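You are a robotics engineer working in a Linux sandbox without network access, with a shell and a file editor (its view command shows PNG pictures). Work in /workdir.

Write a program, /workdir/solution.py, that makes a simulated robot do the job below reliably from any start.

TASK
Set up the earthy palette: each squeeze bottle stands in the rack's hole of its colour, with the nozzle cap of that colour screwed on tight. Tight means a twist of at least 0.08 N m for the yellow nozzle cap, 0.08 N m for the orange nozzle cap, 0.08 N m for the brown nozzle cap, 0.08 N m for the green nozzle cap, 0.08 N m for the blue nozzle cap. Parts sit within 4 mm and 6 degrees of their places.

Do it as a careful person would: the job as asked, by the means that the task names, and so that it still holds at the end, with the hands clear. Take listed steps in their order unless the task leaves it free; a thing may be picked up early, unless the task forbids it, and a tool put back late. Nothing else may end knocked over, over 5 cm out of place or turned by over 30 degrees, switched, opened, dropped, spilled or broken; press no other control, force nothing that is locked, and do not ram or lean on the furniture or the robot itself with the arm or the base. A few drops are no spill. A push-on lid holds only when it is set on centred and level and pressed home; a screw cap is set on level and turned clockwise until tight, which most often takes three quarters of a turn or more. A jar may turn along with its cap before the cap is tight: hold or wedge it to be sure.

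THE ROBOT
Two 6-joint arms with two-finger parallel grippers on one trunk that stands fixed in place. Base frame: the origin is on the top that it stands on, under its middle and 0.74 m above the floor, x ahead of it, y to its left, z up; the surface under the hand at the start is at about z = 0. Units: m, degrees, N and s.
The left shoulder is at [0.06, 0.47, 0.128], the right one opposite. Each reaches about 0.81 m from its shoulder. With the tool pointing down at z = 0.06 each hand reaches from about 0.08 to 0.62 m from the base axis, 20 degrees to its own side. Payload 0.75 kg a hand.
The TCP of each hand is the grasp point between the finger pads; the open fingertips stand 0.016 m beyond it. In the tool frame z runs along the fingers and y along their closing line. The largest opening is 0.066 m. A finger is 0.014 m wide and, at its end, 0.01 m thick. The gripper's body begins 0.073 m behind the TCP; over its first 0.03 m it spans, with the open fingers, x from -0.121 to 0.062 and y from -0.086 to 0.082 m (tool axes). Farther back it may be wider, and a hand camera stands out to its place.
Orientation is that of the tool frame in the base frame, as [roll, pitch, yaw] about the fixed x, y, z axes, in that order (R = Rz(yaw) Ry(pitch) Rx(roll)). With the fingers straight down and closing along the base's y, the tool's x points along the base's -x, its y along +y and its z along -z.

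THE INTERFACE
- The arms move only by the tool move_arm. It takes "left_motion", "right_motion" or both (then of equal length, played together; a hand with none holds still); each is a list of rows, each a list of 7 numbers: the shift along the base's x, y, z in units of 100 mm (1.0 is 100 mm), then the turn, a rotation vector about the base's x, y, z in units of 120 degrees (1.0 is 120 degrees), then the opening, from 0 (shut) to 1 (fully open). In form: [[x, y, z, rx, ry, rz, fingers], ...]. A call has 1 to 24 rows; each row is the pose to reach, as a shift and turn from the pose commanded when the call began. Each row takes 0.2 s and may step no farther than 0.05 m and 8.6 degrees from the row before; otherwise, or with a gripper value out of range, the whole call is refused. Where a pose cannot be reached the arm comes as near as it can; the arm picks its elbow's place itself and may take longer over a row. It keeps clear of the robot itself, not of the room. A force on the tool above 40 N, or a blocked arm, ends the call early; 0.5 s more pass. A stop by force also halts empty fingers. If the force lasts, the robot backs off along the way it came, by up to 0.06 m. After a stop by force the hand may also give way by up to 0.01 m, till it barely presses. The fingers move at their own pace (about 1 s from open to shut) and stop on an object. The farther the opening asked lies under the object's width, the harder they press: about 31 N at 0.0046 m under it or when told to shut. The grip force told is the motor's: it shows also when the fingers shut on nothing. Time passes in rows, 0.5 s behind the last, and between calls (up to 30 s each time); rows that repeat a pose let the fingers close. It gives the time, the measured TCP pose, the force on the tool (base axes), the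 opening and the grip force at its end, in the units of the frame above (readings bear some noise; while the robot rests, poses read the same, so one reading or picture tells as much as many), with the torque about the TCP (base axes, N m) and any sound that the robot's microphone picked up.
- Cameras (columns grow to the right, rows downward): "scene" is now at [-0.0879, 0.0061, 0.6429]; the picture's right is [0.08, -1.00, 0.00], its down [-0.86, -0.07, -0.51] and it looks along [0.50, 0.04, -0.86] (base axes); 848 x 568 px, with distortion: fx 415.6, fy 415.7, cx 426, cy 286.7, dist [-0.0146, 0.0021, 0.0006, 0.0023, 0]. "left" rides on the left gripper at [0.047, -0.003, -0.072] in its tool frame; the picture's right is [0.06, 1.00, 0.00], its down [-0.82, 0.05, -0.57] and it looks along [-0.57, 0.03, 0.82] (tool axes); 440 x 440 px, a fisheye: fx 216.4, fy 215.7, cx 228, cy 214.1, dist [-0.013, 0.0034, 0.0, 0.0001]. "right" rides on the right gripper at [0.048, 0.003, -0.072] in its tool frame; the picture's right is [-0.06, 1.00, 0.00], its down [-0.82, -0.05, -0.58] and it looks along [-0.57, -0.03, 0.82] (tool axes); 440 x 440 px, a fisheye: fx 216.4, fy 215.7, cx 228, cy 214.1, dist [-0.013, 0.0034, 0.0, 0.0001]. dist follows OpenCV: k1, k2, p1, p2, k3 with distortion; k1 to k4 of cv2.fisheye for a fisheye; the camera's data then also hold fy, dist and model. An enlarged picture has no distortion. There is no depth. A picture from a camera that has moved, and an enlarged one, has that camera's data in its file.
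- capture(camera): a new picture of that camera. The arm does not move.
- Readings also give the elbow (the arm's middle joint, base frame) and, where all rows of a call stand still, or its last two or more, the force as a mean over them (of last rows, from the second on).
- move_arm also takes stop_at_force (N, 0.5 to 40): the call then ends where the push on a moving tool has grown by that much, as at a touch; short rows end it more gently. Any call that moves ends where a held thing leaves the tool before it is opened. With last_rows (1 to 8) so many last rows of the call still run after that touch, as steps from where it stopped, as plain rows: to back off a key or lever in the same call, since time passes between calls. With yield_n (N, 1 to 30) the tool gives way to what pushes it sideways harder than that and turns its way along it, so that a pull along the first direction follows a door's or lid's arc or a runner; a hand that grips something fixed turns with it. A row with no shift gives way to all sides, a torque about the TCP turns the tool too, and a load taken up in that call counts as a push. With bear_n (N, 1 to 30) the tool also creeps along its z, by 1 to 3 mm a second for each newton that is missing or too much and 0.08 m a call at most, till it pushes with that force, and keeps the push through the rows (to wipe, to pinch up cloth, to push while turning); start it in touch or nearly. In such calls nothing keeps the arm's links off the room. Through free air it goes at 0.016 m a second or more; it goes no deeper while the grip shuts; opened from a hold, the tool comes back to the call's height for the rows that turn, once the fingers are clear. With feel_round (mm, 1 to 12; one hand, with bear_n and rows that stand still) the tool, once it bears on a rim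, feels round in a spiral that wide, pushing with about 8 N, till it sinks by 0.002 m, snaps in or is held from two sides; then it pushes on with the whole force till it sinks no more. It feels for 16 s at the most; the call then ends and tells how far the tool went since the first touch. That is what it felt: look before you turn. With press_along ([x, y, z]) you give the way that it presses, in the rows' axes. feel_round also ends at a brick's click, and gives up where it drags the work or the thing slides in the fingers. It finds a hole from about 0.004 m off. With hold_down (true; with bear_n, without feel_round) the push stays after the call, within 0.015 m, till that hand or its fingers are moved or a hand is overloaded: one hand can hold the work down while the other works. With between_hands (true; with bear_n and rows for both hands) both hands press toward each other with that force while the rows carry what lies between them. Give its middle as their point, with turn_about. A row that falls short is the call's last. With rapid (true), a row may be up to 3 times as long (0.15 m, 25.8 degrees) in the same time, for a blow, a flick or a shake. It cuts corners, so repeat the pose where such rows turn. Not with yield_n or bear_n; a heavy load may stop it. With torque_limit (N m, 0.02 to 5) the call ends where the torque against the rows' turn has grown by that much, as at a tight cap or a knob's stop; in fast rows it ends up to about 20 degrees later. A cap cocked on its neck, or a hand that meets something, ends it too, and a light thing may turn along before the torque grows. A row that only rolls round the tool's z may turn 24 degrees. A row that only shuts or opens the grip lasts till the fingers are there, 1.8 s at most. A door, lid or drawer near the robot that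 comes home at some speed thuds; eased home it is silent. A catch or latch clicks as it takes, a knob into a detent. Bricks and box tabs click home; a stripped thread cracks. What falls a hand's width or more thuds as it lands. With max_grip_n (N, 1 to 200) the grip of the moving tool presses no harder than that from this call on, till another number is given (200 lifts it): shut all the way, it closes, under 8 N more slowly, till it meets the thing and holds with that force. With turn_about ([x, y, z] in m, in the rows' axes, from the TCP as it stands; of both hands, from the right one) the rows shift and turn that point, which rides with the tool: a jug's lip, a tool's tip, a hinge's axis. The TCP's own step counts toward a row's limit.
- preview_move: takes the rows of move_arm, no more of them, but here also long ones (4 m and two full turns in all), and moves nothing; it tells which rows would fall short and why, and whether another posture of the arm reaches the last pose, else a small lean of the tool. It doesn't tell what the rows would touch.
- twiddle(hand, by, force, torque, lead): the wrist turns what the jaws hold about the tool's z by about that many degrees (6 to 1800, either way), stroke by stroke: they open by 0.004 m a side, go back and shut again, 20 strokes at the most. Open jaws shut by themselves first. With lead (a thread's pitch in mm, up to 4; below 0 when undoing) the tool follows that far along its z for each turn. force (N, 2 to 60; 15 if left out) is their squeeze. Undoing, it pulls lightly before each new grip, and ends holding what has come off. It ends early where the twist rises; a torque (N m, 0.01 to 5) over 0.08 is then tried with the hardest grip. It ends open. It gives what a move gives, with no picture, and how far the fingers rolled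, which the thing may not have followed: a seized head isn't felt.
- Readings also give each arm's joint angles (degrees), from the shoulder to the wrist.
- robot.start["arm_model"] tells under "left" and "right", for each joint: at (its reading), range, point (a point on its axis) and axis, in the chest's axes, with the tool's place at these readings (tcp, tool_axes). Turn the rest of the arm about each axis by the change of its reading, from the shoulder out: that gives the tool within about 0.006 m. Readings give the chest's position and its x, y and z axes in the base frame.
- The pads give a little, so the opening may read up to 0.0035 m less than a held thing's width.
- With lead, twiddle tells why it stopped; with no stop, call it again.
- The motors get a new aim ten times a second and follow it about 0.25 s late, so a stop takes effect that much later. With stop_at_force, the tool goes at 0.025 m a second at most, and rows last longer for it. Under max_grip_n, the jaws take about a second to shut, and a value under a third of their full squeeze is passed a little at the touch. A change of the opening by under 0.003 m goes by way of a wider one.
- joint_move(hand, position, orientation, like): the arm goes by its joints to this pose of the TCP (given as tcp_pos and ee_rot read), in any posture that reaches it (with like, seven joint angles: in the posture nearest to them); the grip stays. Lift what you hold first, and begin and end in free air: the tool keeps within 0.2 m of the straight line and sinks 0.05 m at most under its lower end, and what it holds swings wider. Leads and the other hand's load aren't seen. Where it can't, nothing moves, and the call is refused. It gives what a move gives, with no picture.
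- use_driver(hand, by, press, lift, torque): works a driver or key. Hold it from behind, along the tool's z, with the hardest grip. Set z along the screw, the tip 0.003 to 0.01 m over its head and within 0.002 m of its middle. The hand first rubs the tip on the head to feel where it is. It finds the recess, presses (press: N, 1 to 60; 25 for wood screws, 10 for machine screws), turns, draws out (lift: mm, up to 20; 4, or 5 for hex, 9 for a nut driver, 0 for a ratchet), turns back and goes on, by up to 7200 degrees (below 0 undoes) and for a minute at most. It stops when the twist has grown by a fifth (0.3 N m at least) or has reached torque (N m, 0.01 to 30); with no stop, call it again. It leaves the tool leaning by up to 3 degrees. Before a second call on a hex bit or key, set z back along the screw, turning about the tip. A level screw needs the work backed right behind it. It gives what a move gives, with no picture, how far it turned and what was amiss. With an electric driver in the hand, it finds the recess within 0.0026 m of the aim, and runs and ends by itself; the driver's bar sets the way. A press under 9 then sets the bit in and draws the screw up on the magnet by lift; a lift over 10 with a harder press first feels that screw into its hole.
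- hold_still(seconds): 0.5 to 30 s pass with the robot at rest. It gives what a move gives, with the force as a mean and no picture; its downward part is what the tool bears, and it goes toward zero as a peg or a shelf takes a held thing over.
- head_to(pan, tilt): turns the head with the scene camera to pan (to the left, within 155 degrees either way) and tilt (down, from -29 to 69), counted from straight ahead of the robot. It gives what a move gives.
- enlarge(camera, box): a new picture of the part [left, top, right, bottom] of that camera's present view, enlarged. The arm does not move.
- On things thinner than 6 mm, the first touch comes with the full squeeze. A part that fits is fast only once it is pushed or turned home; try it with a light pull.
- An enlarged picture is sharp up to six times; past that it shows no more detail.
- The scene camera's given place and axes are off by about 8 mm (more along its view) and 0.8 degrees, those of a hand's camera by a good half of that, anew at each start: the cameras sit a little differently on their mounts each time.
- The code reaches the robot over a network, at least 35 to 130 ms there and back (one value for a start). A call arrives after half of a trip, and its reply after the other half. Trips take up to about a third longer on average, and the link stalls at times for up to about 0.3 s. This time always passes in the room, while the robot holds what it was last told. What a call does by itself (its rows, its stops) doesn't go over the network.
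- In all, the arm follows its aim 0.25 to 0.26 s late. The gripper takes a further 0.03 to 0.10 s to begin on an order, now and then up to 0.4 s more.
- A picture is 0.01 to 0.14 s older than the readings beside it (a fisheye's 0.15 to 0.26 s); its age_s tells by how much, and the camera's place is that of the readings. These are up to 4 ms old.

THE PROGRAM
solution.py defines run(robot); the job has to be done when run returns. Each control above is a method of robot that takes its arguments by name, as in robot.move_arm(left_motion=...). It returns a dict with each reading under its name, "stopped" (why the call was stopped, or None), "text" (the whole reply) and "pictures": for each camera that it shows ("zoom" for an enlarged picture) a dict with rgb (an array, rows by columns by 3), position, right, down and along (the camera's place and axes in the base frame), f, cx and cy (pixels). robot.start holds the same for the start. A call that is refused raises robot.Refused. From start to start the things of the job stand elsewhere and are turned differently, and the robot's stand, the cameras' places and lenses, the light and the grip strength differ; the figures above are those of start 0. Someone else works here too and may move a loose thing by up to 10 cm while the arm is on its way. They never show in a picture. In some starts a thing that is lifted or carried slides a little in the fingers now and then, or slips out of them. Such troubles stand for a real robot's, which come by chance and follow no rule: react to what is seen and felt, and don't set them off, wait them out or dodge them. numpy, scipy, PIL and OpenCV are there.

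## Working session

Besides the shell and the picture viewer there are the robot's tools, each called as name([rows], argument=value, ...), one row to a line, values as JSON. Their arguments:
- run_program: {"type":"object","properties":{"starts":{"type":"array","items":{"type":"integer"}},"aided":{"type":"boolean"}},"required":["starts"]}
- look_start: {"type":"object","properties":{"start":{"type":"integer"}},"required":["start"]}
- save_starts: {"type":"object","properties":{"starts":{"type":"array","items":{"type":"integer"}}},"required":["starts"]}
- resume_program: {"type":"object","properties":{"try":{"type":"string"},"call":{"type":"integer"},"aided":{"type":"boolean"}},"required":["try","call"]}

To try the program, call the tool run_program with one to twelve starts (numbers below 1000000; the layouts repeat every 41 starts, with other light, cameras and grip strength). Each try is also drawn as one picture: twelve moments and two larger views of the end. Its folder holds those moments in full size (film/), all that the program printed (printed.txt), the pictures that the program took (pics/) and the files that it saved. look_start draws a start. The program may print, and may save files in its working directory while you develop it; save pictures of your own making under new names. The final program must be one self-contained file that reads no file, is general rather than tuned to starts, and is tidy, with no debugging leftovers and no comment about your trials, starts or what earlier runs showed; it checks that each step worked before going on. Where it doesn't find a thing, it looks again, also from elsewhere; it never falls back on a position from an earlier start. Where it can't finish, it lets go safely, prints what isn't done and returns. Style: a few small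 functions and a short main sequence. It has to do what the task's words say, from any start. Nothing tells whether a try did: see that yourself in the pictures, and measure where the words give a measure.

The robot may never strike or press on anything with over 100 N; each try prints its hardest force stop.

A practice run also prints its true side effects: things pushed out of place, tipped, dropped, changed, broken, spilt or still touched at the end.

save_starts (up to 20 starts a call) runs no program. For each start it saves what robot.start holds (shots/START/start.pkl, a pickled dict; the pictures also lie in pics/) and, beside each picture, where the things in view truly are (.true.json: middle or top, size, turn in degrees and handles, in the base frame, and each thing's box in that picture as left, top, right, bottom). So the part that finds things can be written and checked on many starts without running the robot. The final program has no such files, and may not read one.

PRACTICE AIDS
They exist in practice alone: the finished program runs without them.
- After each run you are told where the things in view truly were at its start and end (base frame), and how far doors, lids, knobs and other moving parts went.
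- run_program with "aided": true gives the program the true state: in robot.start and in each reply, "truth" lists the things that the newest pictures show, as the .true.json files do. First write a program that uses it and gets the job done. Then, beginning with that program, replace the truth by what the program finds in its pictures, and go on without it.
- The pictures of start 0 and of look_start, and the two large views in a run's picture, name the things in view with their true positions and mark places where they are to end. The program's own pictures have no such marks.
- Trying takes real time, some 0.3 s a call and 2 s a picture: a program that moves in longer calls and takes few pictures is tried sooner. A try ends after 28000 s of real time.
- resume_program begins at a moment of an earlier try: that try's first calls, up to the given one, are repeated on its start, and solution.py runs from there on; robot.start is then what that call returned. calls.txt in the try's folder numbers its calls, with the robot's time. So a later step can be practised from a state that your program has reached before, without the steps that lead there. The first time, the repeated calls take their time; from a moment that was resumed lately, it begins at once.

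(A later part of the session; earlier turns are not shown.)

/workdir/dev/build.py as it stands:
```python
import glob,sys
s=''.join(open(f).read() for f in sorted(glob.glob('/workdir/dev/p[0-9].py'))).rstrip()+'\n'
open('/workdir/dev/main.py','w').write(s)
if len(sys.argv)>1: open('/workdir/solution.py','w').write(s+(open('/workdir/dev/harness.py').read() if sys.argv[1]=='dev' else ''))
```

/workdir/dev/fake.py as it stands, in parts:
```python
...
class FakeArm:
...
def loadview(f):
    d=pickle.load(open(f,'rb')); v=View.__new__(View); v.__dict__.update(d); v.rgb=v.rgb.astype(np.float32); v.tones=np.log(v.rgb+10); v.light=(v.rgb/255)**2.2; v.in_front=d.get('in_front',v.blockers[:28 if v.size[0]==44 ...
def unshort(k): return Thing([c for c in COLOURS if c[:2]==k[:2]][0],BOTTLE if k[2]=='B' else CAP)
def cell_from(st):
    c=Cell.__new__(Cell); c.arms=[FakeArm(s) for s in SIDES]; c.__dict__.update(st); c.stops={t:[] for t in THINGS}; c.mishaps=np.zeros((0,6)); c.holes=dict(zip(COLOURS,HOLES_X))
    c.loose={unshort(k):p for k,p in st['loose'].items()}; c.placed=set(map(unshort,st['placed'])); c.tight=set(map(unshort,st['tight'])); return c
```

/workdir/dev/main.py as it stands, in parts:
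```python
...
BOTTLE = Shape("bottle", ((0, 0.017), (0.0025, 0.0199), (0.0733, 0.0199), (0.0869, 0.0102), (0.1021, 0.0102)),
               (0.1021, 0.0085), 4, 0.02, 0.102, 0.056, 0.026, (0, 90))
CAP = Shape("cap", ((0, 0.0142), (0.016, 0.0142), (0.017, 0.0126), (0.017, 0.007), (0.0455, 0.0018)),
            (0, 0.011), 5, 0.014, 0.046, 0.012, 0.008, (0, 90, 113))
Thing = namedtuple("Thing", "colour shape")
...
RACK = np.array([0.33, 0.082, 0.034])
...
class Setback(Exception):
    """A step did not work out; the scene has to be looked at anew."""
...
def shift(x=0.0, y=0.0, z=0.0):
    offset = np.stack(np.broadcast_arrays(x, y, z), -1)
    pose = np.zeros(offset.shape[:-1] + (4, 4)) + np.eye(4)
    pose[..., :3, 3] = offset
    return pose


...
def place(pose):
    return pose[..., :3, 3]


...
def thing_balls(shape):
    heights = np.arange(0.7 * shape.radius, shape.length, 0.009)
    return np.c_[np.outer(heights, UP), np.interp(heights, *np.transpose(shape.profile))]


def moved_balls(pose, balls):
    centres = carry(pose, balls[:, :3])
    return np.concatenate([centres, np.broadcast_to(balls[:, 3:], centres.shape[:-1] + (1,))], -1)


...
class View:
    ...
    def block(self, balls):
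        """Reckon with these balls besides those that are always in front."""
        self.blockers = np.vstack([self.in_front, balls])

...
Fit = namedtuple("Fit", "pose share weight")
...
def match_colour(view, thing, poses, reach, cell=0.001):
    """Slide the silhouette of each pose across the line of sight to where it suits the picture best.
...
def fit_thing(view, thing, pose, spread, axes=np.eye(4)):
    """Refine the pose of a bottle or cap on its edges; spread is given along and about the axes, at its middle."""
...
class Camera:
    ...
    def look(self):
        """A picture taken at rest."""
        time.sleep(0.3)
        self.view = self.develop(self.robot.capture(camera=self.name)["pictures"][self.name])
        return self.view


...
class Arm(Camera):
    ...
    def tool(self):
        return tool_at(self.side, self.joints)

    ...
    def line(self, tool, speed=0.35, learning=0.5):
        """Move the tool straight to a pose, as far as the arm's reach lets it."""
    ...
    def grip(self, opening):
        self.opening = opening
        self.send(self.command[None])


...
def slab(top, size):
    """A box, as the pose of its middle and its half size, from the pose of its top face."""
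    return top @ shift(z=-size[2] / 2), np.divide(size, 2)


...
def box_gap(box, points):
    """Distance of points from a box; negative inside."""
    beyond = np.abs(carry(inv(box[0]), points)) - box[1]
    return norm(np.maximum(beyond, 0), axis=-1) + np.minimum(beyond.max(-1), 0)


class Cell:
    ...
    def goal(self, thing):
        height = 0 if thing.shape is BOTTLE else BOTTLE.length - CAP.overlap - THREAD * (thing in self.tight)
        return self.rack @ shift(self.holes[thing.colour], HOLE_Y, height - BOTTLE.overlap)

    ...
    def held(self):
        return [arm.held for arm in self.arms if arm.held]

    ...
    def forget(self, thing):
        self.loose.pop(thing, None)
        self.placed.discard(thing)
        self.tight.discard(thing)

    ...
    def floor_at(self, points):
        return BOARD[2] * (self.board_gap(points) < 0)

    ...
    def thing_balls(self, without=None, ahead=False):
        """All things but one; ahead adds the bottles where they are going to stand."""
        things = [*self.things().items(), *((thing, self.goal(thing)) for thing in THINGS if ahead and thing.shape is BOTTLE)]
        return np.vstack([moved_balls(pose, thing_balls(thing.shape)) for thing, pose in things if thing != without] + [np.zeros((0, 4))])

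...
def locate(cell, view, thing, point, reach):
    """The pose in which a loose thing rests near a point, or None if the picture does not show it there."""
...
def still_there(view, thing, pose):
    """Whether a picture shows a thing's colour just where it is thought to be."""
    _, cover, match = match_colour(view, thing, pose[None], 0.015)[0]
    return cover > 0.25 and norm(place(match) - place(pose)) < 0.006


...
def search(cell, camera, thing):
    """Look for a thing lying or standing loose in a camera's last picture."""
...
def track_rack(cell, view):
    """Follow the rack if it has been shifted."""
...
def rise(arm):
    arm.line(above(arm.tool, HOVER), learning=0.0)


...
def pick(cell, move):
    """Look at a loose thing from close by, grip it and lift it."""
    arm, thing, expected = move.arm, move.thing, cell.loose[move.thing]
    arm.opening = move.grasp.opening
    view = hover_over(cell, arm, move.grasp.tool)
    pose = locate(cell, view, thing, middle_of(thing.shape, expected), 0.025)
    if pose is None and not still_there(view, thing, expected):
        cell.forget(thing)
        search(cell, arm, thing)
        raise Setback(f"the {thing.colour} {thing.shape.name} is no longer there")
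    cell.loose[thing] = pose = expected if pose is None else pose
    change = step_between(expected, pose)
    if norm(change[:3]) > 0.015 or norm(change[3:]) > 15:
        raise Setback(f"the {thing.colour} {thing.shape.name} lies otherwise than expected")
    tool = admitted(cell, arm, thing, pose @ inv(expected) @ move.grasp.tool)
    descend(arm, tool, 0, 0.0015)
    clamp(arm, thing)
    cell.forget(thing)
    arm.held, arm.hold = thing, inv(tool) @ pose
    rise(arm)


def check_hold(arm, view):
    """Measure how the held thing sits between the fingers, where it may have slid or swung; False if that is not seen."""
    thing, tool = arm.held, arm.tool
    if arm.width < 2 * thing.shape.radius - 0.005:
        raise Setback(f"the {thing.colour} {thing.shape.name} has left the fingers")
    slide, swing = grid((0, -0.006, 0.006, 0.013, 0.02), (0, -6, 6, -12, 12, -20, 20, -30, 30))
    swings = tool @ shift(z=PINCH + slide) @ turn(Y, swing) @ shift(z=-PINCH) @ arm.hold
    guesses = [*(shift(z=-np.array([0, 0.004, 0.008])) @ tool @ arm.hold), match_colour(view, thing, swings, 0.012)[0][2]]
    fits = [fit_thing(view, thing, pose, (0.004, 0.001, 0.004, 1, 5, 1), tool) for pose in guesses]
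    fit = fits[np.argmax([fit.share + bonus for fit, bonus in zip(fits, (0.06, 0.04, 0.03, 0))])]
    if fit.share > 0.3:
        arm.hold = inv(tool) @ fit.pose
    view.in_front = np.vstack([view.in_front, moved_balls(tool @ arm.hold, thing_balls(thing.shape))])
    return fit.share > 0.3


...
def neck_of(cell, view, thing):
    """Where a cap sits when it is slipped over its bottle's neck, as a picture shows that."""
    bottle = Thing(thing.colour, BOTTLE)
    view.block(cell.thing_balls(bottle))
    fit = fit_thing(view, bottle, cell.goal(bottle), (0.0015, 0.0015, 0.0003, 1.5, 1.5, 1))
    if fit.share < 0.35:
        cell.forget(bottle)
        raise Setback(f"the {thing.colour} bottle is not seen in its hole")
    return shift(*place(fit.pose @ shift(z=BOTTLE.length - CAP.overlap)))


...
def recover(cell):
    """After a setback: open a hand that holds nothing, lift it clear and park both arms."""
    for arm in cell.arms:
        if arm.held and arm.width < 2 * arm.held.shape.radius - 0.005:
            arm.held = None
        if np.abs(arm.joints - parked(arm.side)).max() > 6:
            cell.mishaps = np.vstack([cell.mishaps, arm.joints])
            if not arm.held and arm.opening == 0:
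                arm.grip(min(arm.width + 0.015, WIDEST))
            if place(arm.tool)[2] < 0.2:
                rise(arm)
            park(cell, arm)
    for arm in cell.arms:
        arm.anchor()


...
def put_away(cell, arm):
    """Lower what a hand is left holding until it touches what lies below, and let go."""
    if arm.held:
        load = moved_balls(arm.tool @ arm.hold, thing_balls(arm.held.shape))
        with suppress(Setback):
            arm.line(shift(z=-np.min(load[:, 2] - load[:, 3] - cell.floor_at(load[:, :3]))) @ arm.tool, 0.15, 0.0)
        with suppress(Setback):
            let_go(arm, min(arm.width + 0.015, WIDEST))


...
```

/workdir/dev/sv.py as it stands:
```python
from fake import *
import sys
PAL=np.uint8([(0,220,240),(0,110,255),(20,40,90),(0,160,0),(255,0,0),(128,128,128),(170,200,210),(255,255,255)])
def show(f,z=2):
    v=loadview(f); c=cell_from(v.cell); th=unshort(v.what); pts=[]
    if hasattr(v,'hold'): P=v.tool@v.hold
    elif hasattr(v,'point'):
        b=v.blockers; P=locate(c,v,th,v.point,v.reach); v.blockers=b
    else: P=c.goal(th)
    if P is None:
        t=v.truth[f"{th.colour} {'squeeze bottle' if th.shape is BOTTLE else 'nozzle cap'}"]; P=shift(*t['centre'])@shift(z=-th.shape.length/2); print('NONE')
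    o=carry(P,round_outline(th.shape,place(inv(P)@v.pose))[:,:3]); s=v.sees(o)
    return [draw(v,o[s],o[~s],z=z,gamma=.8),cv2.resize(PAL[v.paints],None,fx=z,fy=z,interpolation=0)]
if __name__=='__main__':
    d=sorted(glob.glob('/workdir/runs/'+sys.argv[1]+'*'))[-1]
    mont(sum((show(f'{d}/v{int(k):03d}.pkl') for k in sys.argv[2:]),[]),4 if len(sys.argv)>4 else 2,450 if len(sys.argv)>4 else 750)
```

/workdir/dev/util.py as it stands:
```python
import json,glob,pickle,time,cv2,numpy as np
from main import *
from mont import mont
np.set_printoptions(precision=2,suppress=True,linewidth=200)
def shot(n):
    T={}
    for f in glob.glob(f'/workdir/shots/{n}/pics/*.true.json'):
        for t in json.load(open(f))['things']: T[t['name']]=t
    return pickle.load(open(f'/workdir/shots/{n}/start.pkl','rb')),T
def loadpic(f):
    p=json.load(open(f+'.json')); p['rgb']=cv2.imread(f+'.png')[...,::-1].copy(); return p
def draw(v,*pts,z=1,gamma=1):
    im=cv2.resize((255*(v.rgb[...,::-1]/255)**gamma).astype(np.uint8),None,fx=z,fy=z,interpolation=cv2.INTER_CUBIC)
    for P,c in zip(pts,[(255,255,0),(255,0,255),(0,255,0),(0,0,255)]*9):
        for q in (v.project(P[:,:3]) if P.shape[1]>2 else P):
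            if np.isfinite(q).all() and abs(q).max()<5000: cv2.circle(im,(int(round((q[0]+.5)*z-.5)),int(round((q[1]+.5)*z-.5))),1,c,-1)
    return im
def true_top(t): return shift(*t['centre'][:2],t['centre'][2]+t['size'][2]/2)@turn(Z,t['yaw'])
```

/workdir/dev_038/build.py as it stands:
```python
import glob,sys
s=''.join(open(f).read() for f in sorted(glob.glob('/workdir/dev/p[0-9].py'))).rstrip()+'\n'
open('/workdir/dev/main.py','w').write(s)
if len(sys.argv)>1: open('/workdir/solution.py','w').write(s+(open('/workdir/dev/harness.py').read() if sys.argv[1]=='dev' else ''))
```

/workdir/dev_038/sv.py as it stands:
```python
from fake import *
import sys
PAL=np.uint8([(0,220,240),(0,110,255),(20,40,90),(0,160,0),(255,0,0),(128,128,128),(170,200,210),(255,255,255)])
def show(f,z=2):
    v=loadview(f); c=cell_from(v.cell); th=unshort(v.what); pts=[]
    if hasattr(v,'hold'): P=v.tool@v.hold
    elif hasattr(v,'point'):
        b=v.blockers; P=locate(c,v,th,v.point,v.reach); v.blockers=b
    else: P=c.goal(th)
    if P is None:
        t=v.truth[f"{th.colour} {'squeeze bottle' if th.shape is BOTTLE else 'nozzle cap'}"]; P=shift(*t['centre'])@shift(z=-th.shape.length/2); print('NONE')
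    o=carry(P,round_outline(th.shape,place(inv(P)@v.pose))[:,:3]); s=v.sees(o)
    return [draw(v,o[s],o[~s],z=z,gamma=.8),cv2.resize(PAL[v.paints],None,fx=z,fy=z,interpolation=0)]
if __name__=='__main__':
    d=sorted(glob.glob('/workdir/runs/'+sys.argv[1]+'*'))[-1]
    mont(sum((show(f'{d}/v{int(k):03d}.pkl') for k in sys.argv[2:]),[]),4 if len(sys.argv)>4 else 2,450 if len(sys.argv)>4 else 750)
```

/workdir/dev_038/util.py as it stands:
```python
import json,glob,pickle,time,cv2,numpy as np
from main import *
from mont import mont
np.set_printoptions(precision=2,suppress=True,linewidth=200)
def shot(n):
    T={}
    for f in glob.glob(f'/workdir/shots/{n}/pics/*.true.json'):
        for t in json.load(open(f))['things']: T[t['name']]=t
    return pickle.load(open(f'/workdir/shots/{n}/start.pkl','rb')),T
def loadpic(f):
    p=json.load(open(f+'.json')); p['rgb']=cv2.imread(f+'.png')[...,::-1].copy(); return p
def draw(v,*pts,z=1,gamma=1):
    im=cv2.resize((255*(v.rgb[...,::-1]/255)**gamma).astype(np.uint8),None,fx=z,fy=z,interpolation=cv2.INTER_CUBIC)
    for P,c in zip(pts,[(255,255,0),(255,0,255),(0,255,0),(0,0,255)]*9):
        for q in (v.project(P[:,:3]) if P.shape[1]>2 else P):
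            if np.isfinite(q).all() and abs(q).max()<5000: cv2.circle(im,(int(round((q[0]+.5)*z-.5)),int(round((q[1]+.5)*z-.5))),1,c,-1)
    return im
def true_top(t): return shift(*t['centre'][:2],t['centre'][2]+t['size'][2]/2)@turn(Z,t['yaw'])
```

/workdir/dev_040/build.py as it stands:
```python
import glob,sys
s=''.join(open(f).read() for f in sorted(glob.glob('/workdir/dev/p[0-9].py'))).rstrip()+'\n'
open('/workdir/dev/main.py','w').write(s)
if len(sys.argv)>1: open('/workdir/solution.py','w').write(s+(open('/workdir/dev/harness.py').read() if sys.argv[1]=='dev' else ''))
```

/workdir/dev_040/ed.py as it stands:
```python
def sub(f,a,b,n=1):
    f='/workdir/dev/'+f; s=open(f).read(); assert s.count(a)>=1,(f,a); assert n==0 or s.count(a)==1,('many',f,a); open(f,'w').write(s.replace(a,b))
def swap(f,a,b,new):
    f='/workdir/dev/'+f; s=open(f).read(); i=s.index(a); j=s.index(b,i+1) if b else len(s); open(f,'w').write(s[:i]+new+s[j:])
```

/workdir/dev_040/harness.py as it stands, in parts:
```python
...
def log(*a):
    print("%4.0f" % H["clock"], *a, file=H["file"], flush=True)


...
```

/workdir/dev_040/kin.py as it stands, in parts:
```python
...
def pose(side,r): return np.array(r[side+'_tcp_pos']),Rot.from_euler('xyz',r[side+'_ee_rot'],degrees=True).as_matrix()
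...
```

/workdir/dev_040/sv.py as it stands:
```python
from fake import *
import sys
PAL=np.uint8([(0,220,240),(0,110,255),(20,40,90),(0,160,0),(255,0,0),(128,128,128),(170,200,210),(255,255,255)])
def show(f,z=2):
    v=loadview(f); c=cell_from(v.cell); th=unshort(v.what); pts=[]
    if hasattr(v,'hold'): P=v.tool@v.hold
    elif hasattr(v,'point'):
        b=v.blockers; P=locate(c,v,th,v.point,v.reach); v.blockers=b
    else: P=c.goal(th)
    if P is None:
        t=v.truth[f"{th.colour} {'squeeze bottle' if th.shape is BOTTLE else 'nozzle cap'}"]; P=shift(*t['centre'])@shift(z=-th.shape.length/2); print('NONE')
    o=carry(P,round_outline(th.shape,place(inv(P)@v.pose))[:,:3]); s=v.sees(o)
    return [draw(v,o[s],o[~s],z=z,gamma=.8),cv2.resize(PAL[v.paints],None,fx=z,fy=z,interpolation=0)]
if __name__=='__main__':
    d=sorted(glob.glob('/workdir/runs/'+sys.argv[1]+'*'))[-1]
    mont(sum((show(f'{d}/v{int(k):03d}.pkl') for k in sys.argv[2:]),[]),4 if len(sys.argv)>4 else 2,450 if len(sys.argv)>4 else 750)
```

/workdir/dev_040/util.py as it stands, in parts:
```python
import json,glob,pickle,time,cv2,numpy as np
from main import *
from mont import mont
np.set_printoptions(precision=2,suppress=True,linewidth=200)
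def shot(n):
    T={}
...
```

```bash
cd /workdir/dev; cat > t46.py <<'EOF'
from fake import *
import sys,re
R=[]
for d in sorted(sum([glob.glob('/workdir/runs/%s_*'%r) for r in sys.argv[1:]],[])):
    L=open(d+'/log.txt').read().split('\n')
    for i,l in enumerate(L[:-1]):
        if ' hold ' in l and ('neck' in L[i+1] or 'not seen' in L[i+1]):
            f=re.search(r'v\d\d\d',l)[0]; v=loadview(d+'/'+f+'.pkl'); c=cell_from(v.cell); cap=unshort(v.what); b=Thing(cap.colour,BOTTLE)
            v.in_front=np.vstack([v.in_front,moved_balls(v.tool@v.hold,thing_balls(CAP))]); track_rack(c,v)
            v.block(c.thing_balls(b)); fit=fit_thing(v,b,c.goal(b),(0.0015,0.0015,0.0003,1.5,1.5,1))
            cover=match_colour(v,b,c.goal(b)[None],0.015)[0]
            R.append((fit.share,cover[1],1000*norm(place(cover[2])-place(c.goal(b))),1000*norm((place(fit.pose@shift(z=.1))-place(c.goal(b)))[:2]),d[14:]+' '+f+' '+cap.colour))
for r in sorted(R)[:14]: print('share %.2f cover %.2f at %.1f off %.1f %s'%r)
A=np.array([r[:4] for r in R]); print(len(A),np.percentile(A,[0,5,50,95,100],axis=0))
EOF
OMP_NUM_THREADS=1 python t46.py 042 043 044; grep -A6 "neck" ../runs/044_start419/log.txt | grep "neck\|sink" | cut -c1-150
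```

```text
share 0.35 cover 0.64 at 2.0 off 0.2 044_start419 v049 green
share 0.37 cover 0.48 at 1.4 off 0.6 044_start433 v048 brown
share 0.39 cover 0.61 at 1.0 off 1.0 044_start426 v049 orange
share 0.43 cover 0.63 at 2.0 off 1.3 042_start90 v066 yellow
share 0.43 cover 0.62 at 2.2 off 0.3 044_start419 v055 green
share 0.43 cover 0.58 at 2.0 off 0.6 042_start126 v064 orange
share 0.45 cover 0.81 at 2.2 off 0.2 042_start106 v065 green
share 0.46 cover 0.65 at 2.0 off 1.0 043_start101 v069 blue
share 0.49 cover 0.67 at 2.2 off 1.7 043_start101 v048 yellow
share 0.57 cover 0.64 at 1.0 off 1.0 044_start425 v043 green
share 0.59 cover 0.60 at 1.0 off 0.6 042_start126 v046 yellow
share 0.62 cover 0.55 at 1.0 off 1.1 044_start419 v067 orange
share 0.62 cover 0.60 at 2.0 off 1.5 043_start86 v069 yellow
share 0.62 cover 0.61 at 1.4 off 1.2 044_start412 v046 yellow
144 [[0.35 0.37 0.   0.13]
 [0.47 0.4  0.   0.3 ]
 [0.74 0.62 1.   0.93]
 [0.82 0.75 2.24 1.68]
 [0.88 0.81 3.   2.4 ]]
 333    neck [-0.4  0.9 -0.3] tilt 0/0 off hole [-0.2 -1.5 -0.3] rack [ 2.9 -3.2  0.   0.   0.  -0.9]
 344    sink True [-0.3 -0.7  0.3] true rel [-1. -1. 66.] tilts 1 1
 423    neck [ 0.1  0.4 -0.3] tilt 0/0 off hole [ 1.   0.2 -0.3] rack [ 2.5 -2.4  0.   0.   0.  -0.6]
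 432    sink True [ 0.2 -0.   0.9] true rel [ 0.  0. 66.] tilts 0 0
 561    neck [-1.4  1.1 -0.1] tilt 0/0 off hole [ 0.4 -0.2 -0.1] rack [ 2.4 -2.4  0.   0.  -0.  -0.8]
 571    sink True [ 0.4 -0.4 -0.5] true rel [ 0.  0. 66.] tilts 0 0
 688    neck [ 1.2  0.1 -0.2] tilt 0/0 off hole [-0.1  1.1 -0.2] rack [ 3.2 -3.5  0.   0.  -0.  -0.8]
 698    sink True [ 0.8 -0.2  1.5] true rel [ 0. -1. 66.] tilts 0 0
 811    neck [ 1.  -0.3 -0.1] tilt 0/0 off hole [ 0.7 -0.9 -0.1] rack [ 2.9 -3.   0.   0.  -0.  -0.8]
 820    sink False [-0.1 -1.6  7.6] true rel [-1. -1. 73.] tilts 1 0
 830    sink True [-0.5 -0.6  0.3] true rel [ 0.  0. 66.] tilts 0 0
```

```bash
cd /workdir/dev; grep -h " hold " ../runs/04*/log.txt | grep -c False; grep -h "sightings" ../runs/04*/log.txt | python -c "
import sys,re,numpy as np
R=[[ (float(a),float(b)) for a,b in re.findall(r'(\d\.\d\d):(\S+)',l)] for l in sys.stdin]
print(len(R),sorted(min(a for a,b in r) for r in R)[:8],sorted(max(b for a,b in r) for r in R)[-8:],sorted(len(r) for r in R)[-5:])"; grep "locate.*NONE" ../runs/04*/log.txt | wc -l; grep SWEEP ../runs/04*/log.txt | cut -c1-100; cat > t47.py <<'EOF'
from fake import *
import sys,re
S=[]; inner=main.fit_thing
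def spy(*a,**k):
    f=inner(*a,**k); S.append(f.share); return f
main.fit_thing=spy
R=[];Q=[]
for d in sorted(sum([glob.glob('/workdir/runs/%s_*'%r) for r in sys.argv[1:]],[])):
    for l in open(d+'/log.txt'):
        f=re.search(r'v\d\d\d',l)
        if ' hold ' in l:
            v=loadview(d+'/'+f[0]+'.pkl'); a=FakeArm('left'); a.held=unshort(v.what); a.tool=v.tool; a.hold=v.prior; a.width=.04; v.blockers=v.in_front; S.clear(); main.check_hold(a,v)
            R.append((max(S),d[14:],f[0],v.what))
        elif ' locate ' in l and 'NONE' not in l:
            v=loadview(d+'/'+f[0]+'.pkl'); S.clear(); main.fit_in_place=lambda *a: Fit(None,0,None); main.locate(cell_from(v.cell),v,unshort(v.what),v.point,v.reach)
            Q.append((max(S,default=0),d[14:],f[0],v.what,'hand' if v.fisheye else 'head'))
print(len(R),np.percentile([r[0] for r in R],[1,5,50])); [print('%.2f'%r[0],*r[1:]) for r in sorted(R)[:8]]
print(len(Q),np.percentile([r[0] for r in Q],[1,5,50])); [print('%.2f'%r[0],*r[1:]) for r in sorted(Q)[:12]]
EOF
export OMP_NUM_THREADS=1; (timeout 550 python t47.py 044 > s1.out 2>&1 & timeout 550 python t47.py 042 > s2.out 2>&1; wait); cat s1.out s2.out
```

```text
0
49 [0.68, 0.72, 0.73, 0.75, 0.75, 0.76, 0.76, 0.77] [2.7, 2.8, 3.0, 3.2, 3.3, 3.3, 3.4, 3.7] [13, 13, 13, 14, 14]
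36
```

```bash
cd /workdir/dev; export OMP_NUM_THREADS=1; mkdir -p /tmp/snap && cp main.py util.py fake.py t47.py /tmp/snap/ && head -20 util.py; (nohup python t47.py 044 > s1.out 2>&1 &) ; (nohup python t47.py 042 > s2.out 2>&1 &) ; sleep 5; cat > e11.py <<'EOF'
from ed import *
sub('p8.py','''    if fit.share < 0.35:
        cell.forget(bottle)
''','''    if fit.share < 0.35 and not still_there(view, bottle, cell.goal(bottle)):
        cell.forget(bottle)
''')
sub('p8.py','''    arm.held, arm.hold = thing, inv(tool) @ pose
    rise(arm)


def check_hold(arm, view):''','''    arm.held, arm.hold = thing, inv(tool) @ pose
    rise(arm)
    check_hold(arm, arm.look())


def slipped(arm):
    return arm.held is not None and arm.width < 2 * arm.held.shape.radius - 0.005


def check_hold(arm, view):''')
sub('p8.py','''    if arm.width < 2 * thing.shape.radius - 0.005:
        raise Setback(f"the {thing.colour} {thing.shape.name} has left the fingers")
''','''    if slipped(arm):
        raise Setback(f"the {thing.colour} {thing.shape.name} has slipped")
''')
sub('p9.py','''    """After a setback: open a hand that holds nothing, lift it clear and park both arms."""
    for arm in cell.arms:
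        if arm.held and arm.width < 2 * arm.held.shape.radius - 0.005:
            arm.held = None
''','''    """After a setback: put down what hangs by its thin end, open a hand that holds nothing, and park both arms."""
    for arm in cell.arms:
        if slipped(arm):
            arm.grip(0)
            if arm.width > 0.003:
                arm.hold = arm.hold @ shift(z=arm.held.shape.pinch - arm.held.shape.length + 0.007)
                put_away(cell, arm)
            arm.held = None
''')
sub('p9.py','''        load = moved_balls(arm.tool @ arm.hold, thing_balls(arm.held.shape))
        with suppress(Setback):
            arm.line(shift(z=-np.min(load[:, 2] - load[:, 3] - cell.floor_at(load[:, :3]))) @ arm.tool, 0.15, 0.0)
''','''        tools = shift(z=-np.arange(0, 0.5, 0.002)) @ arm.tool
        load = moved_balls(tools @ arm.hold, thing_balls(arm.held.shape))
        gaps = np.minimum(load[..., 2] - cell.floor_at(load[..., :3]), box_gap(slab(cell.rack, RACK), load[..., :3]))
        with suppress(Setback):
            arm.line(tools[(gaps < load[..., 3]).any(1).argmax()], 0.15, 0.0)
''')
EOF
python e11.py; sed -n '/^def recover/,/^def take_stock/p' p9.py
```

```text
import json,glob,pickle,time,cv2,numpy as np
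from main import *
from mont import mont
np.set_printoptions(precision=2,suppress=True,linewidth=200)
def shot(n):
    T={}
    for f in glob.glob(f'/workdir/shots/{n}/pics/*.true.json'):
        for t in json.load(open(f))['things']: T[t['name']]=t
    return pickle.load(open(f'/workdir/shots/{n}/start.pkl','rb')),T
def loadpic(f):
    p=json.load(open(f+'.json')); p['rgb']=cv2.imread(f+'.png')[...,::-1].copy(); return p
def draw(v,*pts,z=1,gamma=1):
    im=cv2.resize((255*(v.rgb[...,::-1]/255)**gamma).astype(np.uint8),None,fx=z,fy=z,interpolation=cv2.INTER_CUBIC)
    for P,c in zip(pts,[(255,255,0),(255,0,255),(0,255,0),(0,0,255)]*9):
        for q in (v.project(P[:,:3]) if P.shape[1]>2 else P):
            if np.isfinite(q).all() and abs(q).max()<5000: cv2.circle(im,(int(round((q[0]+.5)*z-.5)),int(round((q[1]+.5)*z-.5))),1,c,-1)
    return im
def true_top(t): return shift(*t['centre'][:2],t['centre'][2]+t['size'][2]/2)@turn(Z,t['yaw'])
def recover(cell):
    """After a setback: put down what hangs by its thin end, open a hand that holds nothing, and park both arms."""
    for arm in cell.arms:
        if slipped(arm):
            arm.grip(0)
            if arm.width > 0.003:
                arm.hold = arm.hold @ shift(z=arm.held.shape.pinch - arm.held.shape.length + 0.007)
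                put_away(cell, arm)
            arm.held = None
        if np.abs(arm.joints - parked(arm.side)).max() > 6:
            cell.mishaps = np.vstack([cell.mishaps, arm.joints])
            if not arm.held and arm.opening == 0:
                arm.grip(min(arm.width + 0.015, WIDEST))
            if place(arm.tool)[2] < 0.2:
                rise(arm)
            park(cell, arm)
    for arm in cell.arms:
        arm.anchor()


def take_stock(cell):
```

```bash
cd /workdir/dev; for i in $(seq 56); do pgrep -f t47.py >/dev/null || break; sleep 10; done; cat s1.out s2.out
```

```text
(no output)
```

```bash
cd /workdir/dev; ps aux | grep t47 | head -3; for i in $(seq 56); do pgrep -f "python t47.py" >/dev/null || break; sleep 10; done; cat s1.out s2.out
```

```text
agent     7631  0.0  0.0   4320  2660 ?        S    00:37   0:00 grep t47
```

```bash
cd /workdir/dev; for i in $(seq 56); do kill -0 7480 2>/dev/null || kill -0 7482 2>/dev/null || break; sleep 10; done; cat s1.out s2.out
```

```text
161 [0.37 0.52 0.76]
0.32 044_start426 v042 orB
0.34 044_start426 v028 brB
0.40 044_start425 v030 orB
0.41 044_start433 v031 brB
0.43 044_start425 v029 orB
0.44 044_start439 v028 brB
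0.44 044_start425 v028 orB
0.48 044_start419 v032 brB
271 [0.51 0.61 0.77]
0.43 044_start131 v038 yeB hand
0.49 044_start419 v040 blC hand
0.50 044_start131 v044 orC hand
0.52 044_start426 v041 orB hand
0.53 044_start419 v058 yeC hand
0.53 044_start131 v064 yeC hand
0.55 044_start415 v059 grC hand
0.56 044_start439 v033 orB hand
0.57 044_start426 v027 brB hand
0.57 044_start417 v053 orC hand
0.58 044_start415 v065 yeC hand
0.59 044_start131 v042 orC hand
179 [0.48 0.55 0.77]
0.45 042_start126 v041 yeB
0.47 042_start126 v043 yeB
0.48 042_start126 v042 yeB
0.51 042_start181 v040 grB
0.52 042_start96 v028 brB
0.53 042_start95 v041 blB
0.54 042_start90 v031 brB
0.54 042_start126 v036 orB
290 [0.55 0.62 0.77]
0.46 042_start126 v057 blC hand
0.47 042_start126 v045 yeC hand
0.55 042_start102 v033 orB hand
0.55 042_start90 v038 yeB hand
0.55 042_start90 v065 yeC hand
0.56 042_start106 v016 brB head
0.57 042_start96 v043 yeC hand
0.57 042_start126 v038 yeB hand
0.58 042_start102 v067 orC hand
0.59 042_start181 v046 yeC hand
0.60 042_start126 v051 grC hand
0.60 042_start95 v066 grC hand
```

```bash
cd /workdir/dev; python build.py; OMP_NUM_THREADS=1 python sv.py 044_start426 42 28; grep "v042\|v028" ../runs/044_start426/log.txt | cut -c1-140; sed -n 4,8p ../runs/044_start426/log.txt | cut -c1-200
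```

```text
 191    hold [-1.   0.1 -4. ] tilt 2/0 pinch [1.5 0.5 7.8] [ -7.8  -0.3 -56.8] True v028
 418    hold [-1.4  0.8 -7. ] tilt 3/0 pinch [-7.   1.1 14.6] [ 45.1  -0.9 -35.3] True v042
 127   sightings  0.93:0.1 0.95:0.2 0.95:0.2 0.95:0.4 0.95:0.4 0.97:0.6 0.92:1.1 0.88:1.2 0.89:1.1 0.85:1.9 0.75:2.4 0.91:3.4 0.81:2.9 holes ok True
 127   cal scene [-6.2  5.8 11.4  0.5 -0.2 -1.1] [130.1 114.9  98.4]
 127   cal left [-1.1 -0.1 -0.3  1.8 -1.6  1.3 -0.4 -0.4 -2.9 -0.6  0.2  0.1] [154.4 135.7 115.9]
 127   cal right [-1.4 -0.8  0.2  3.1 -0.1 -1.2 -4.3  3.4 -1.3 -0.3  0.  -0.1] [178.8 156.4 133.3]
 127   rack [ 4.4  1.8 -0.   0.  -0.  -0.1] board [4.3 1.4 7. ] leaflet [ -86.9   -0.5 -133. ] table [   5. -630.  680.  620.]
```

View /workdir/pics/a.png

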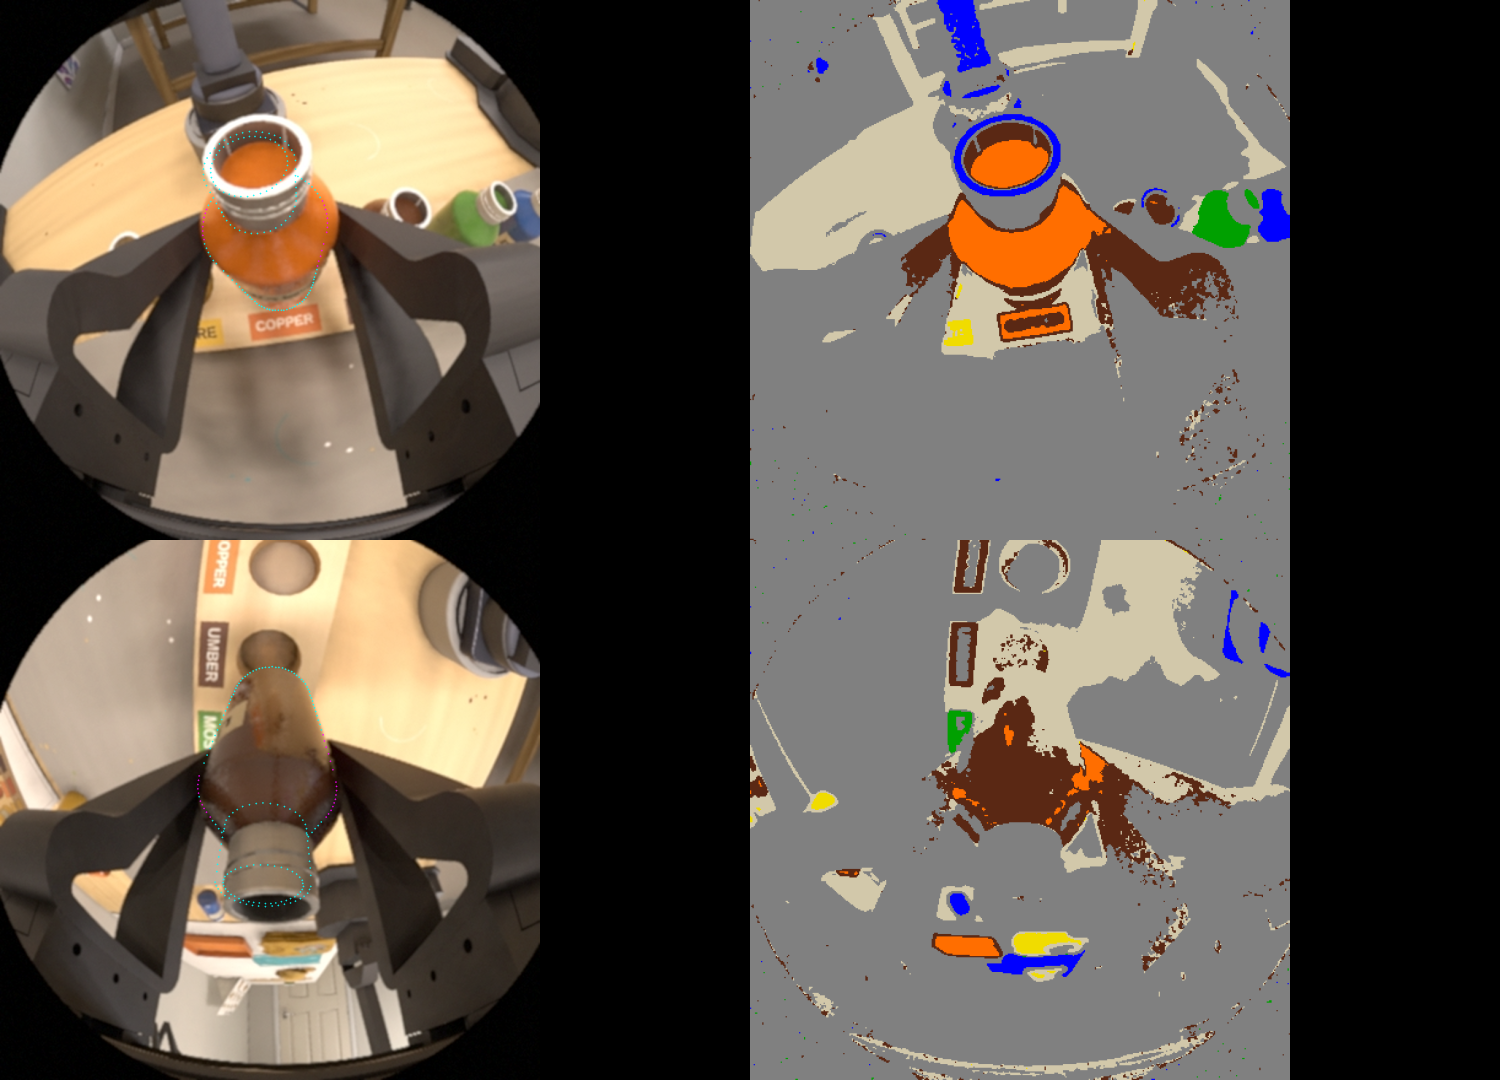

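```bash
cd /workdir; ls; wc -l dev/p*.py
```

```text
dev
dev_038
dev_040
pics
runs
shots
solution.py
start0
  206 dev/p1.py
  176 dev/p2.py
   91 dev/p3.py
  189 dev/p4.py
  197 dev/p5.py
  114 dev/p6.py
  193 dev/p7.py
  229 dev/p8.py
   89 dev/p9.py
   22 dev/prof.py
 1506 total
```

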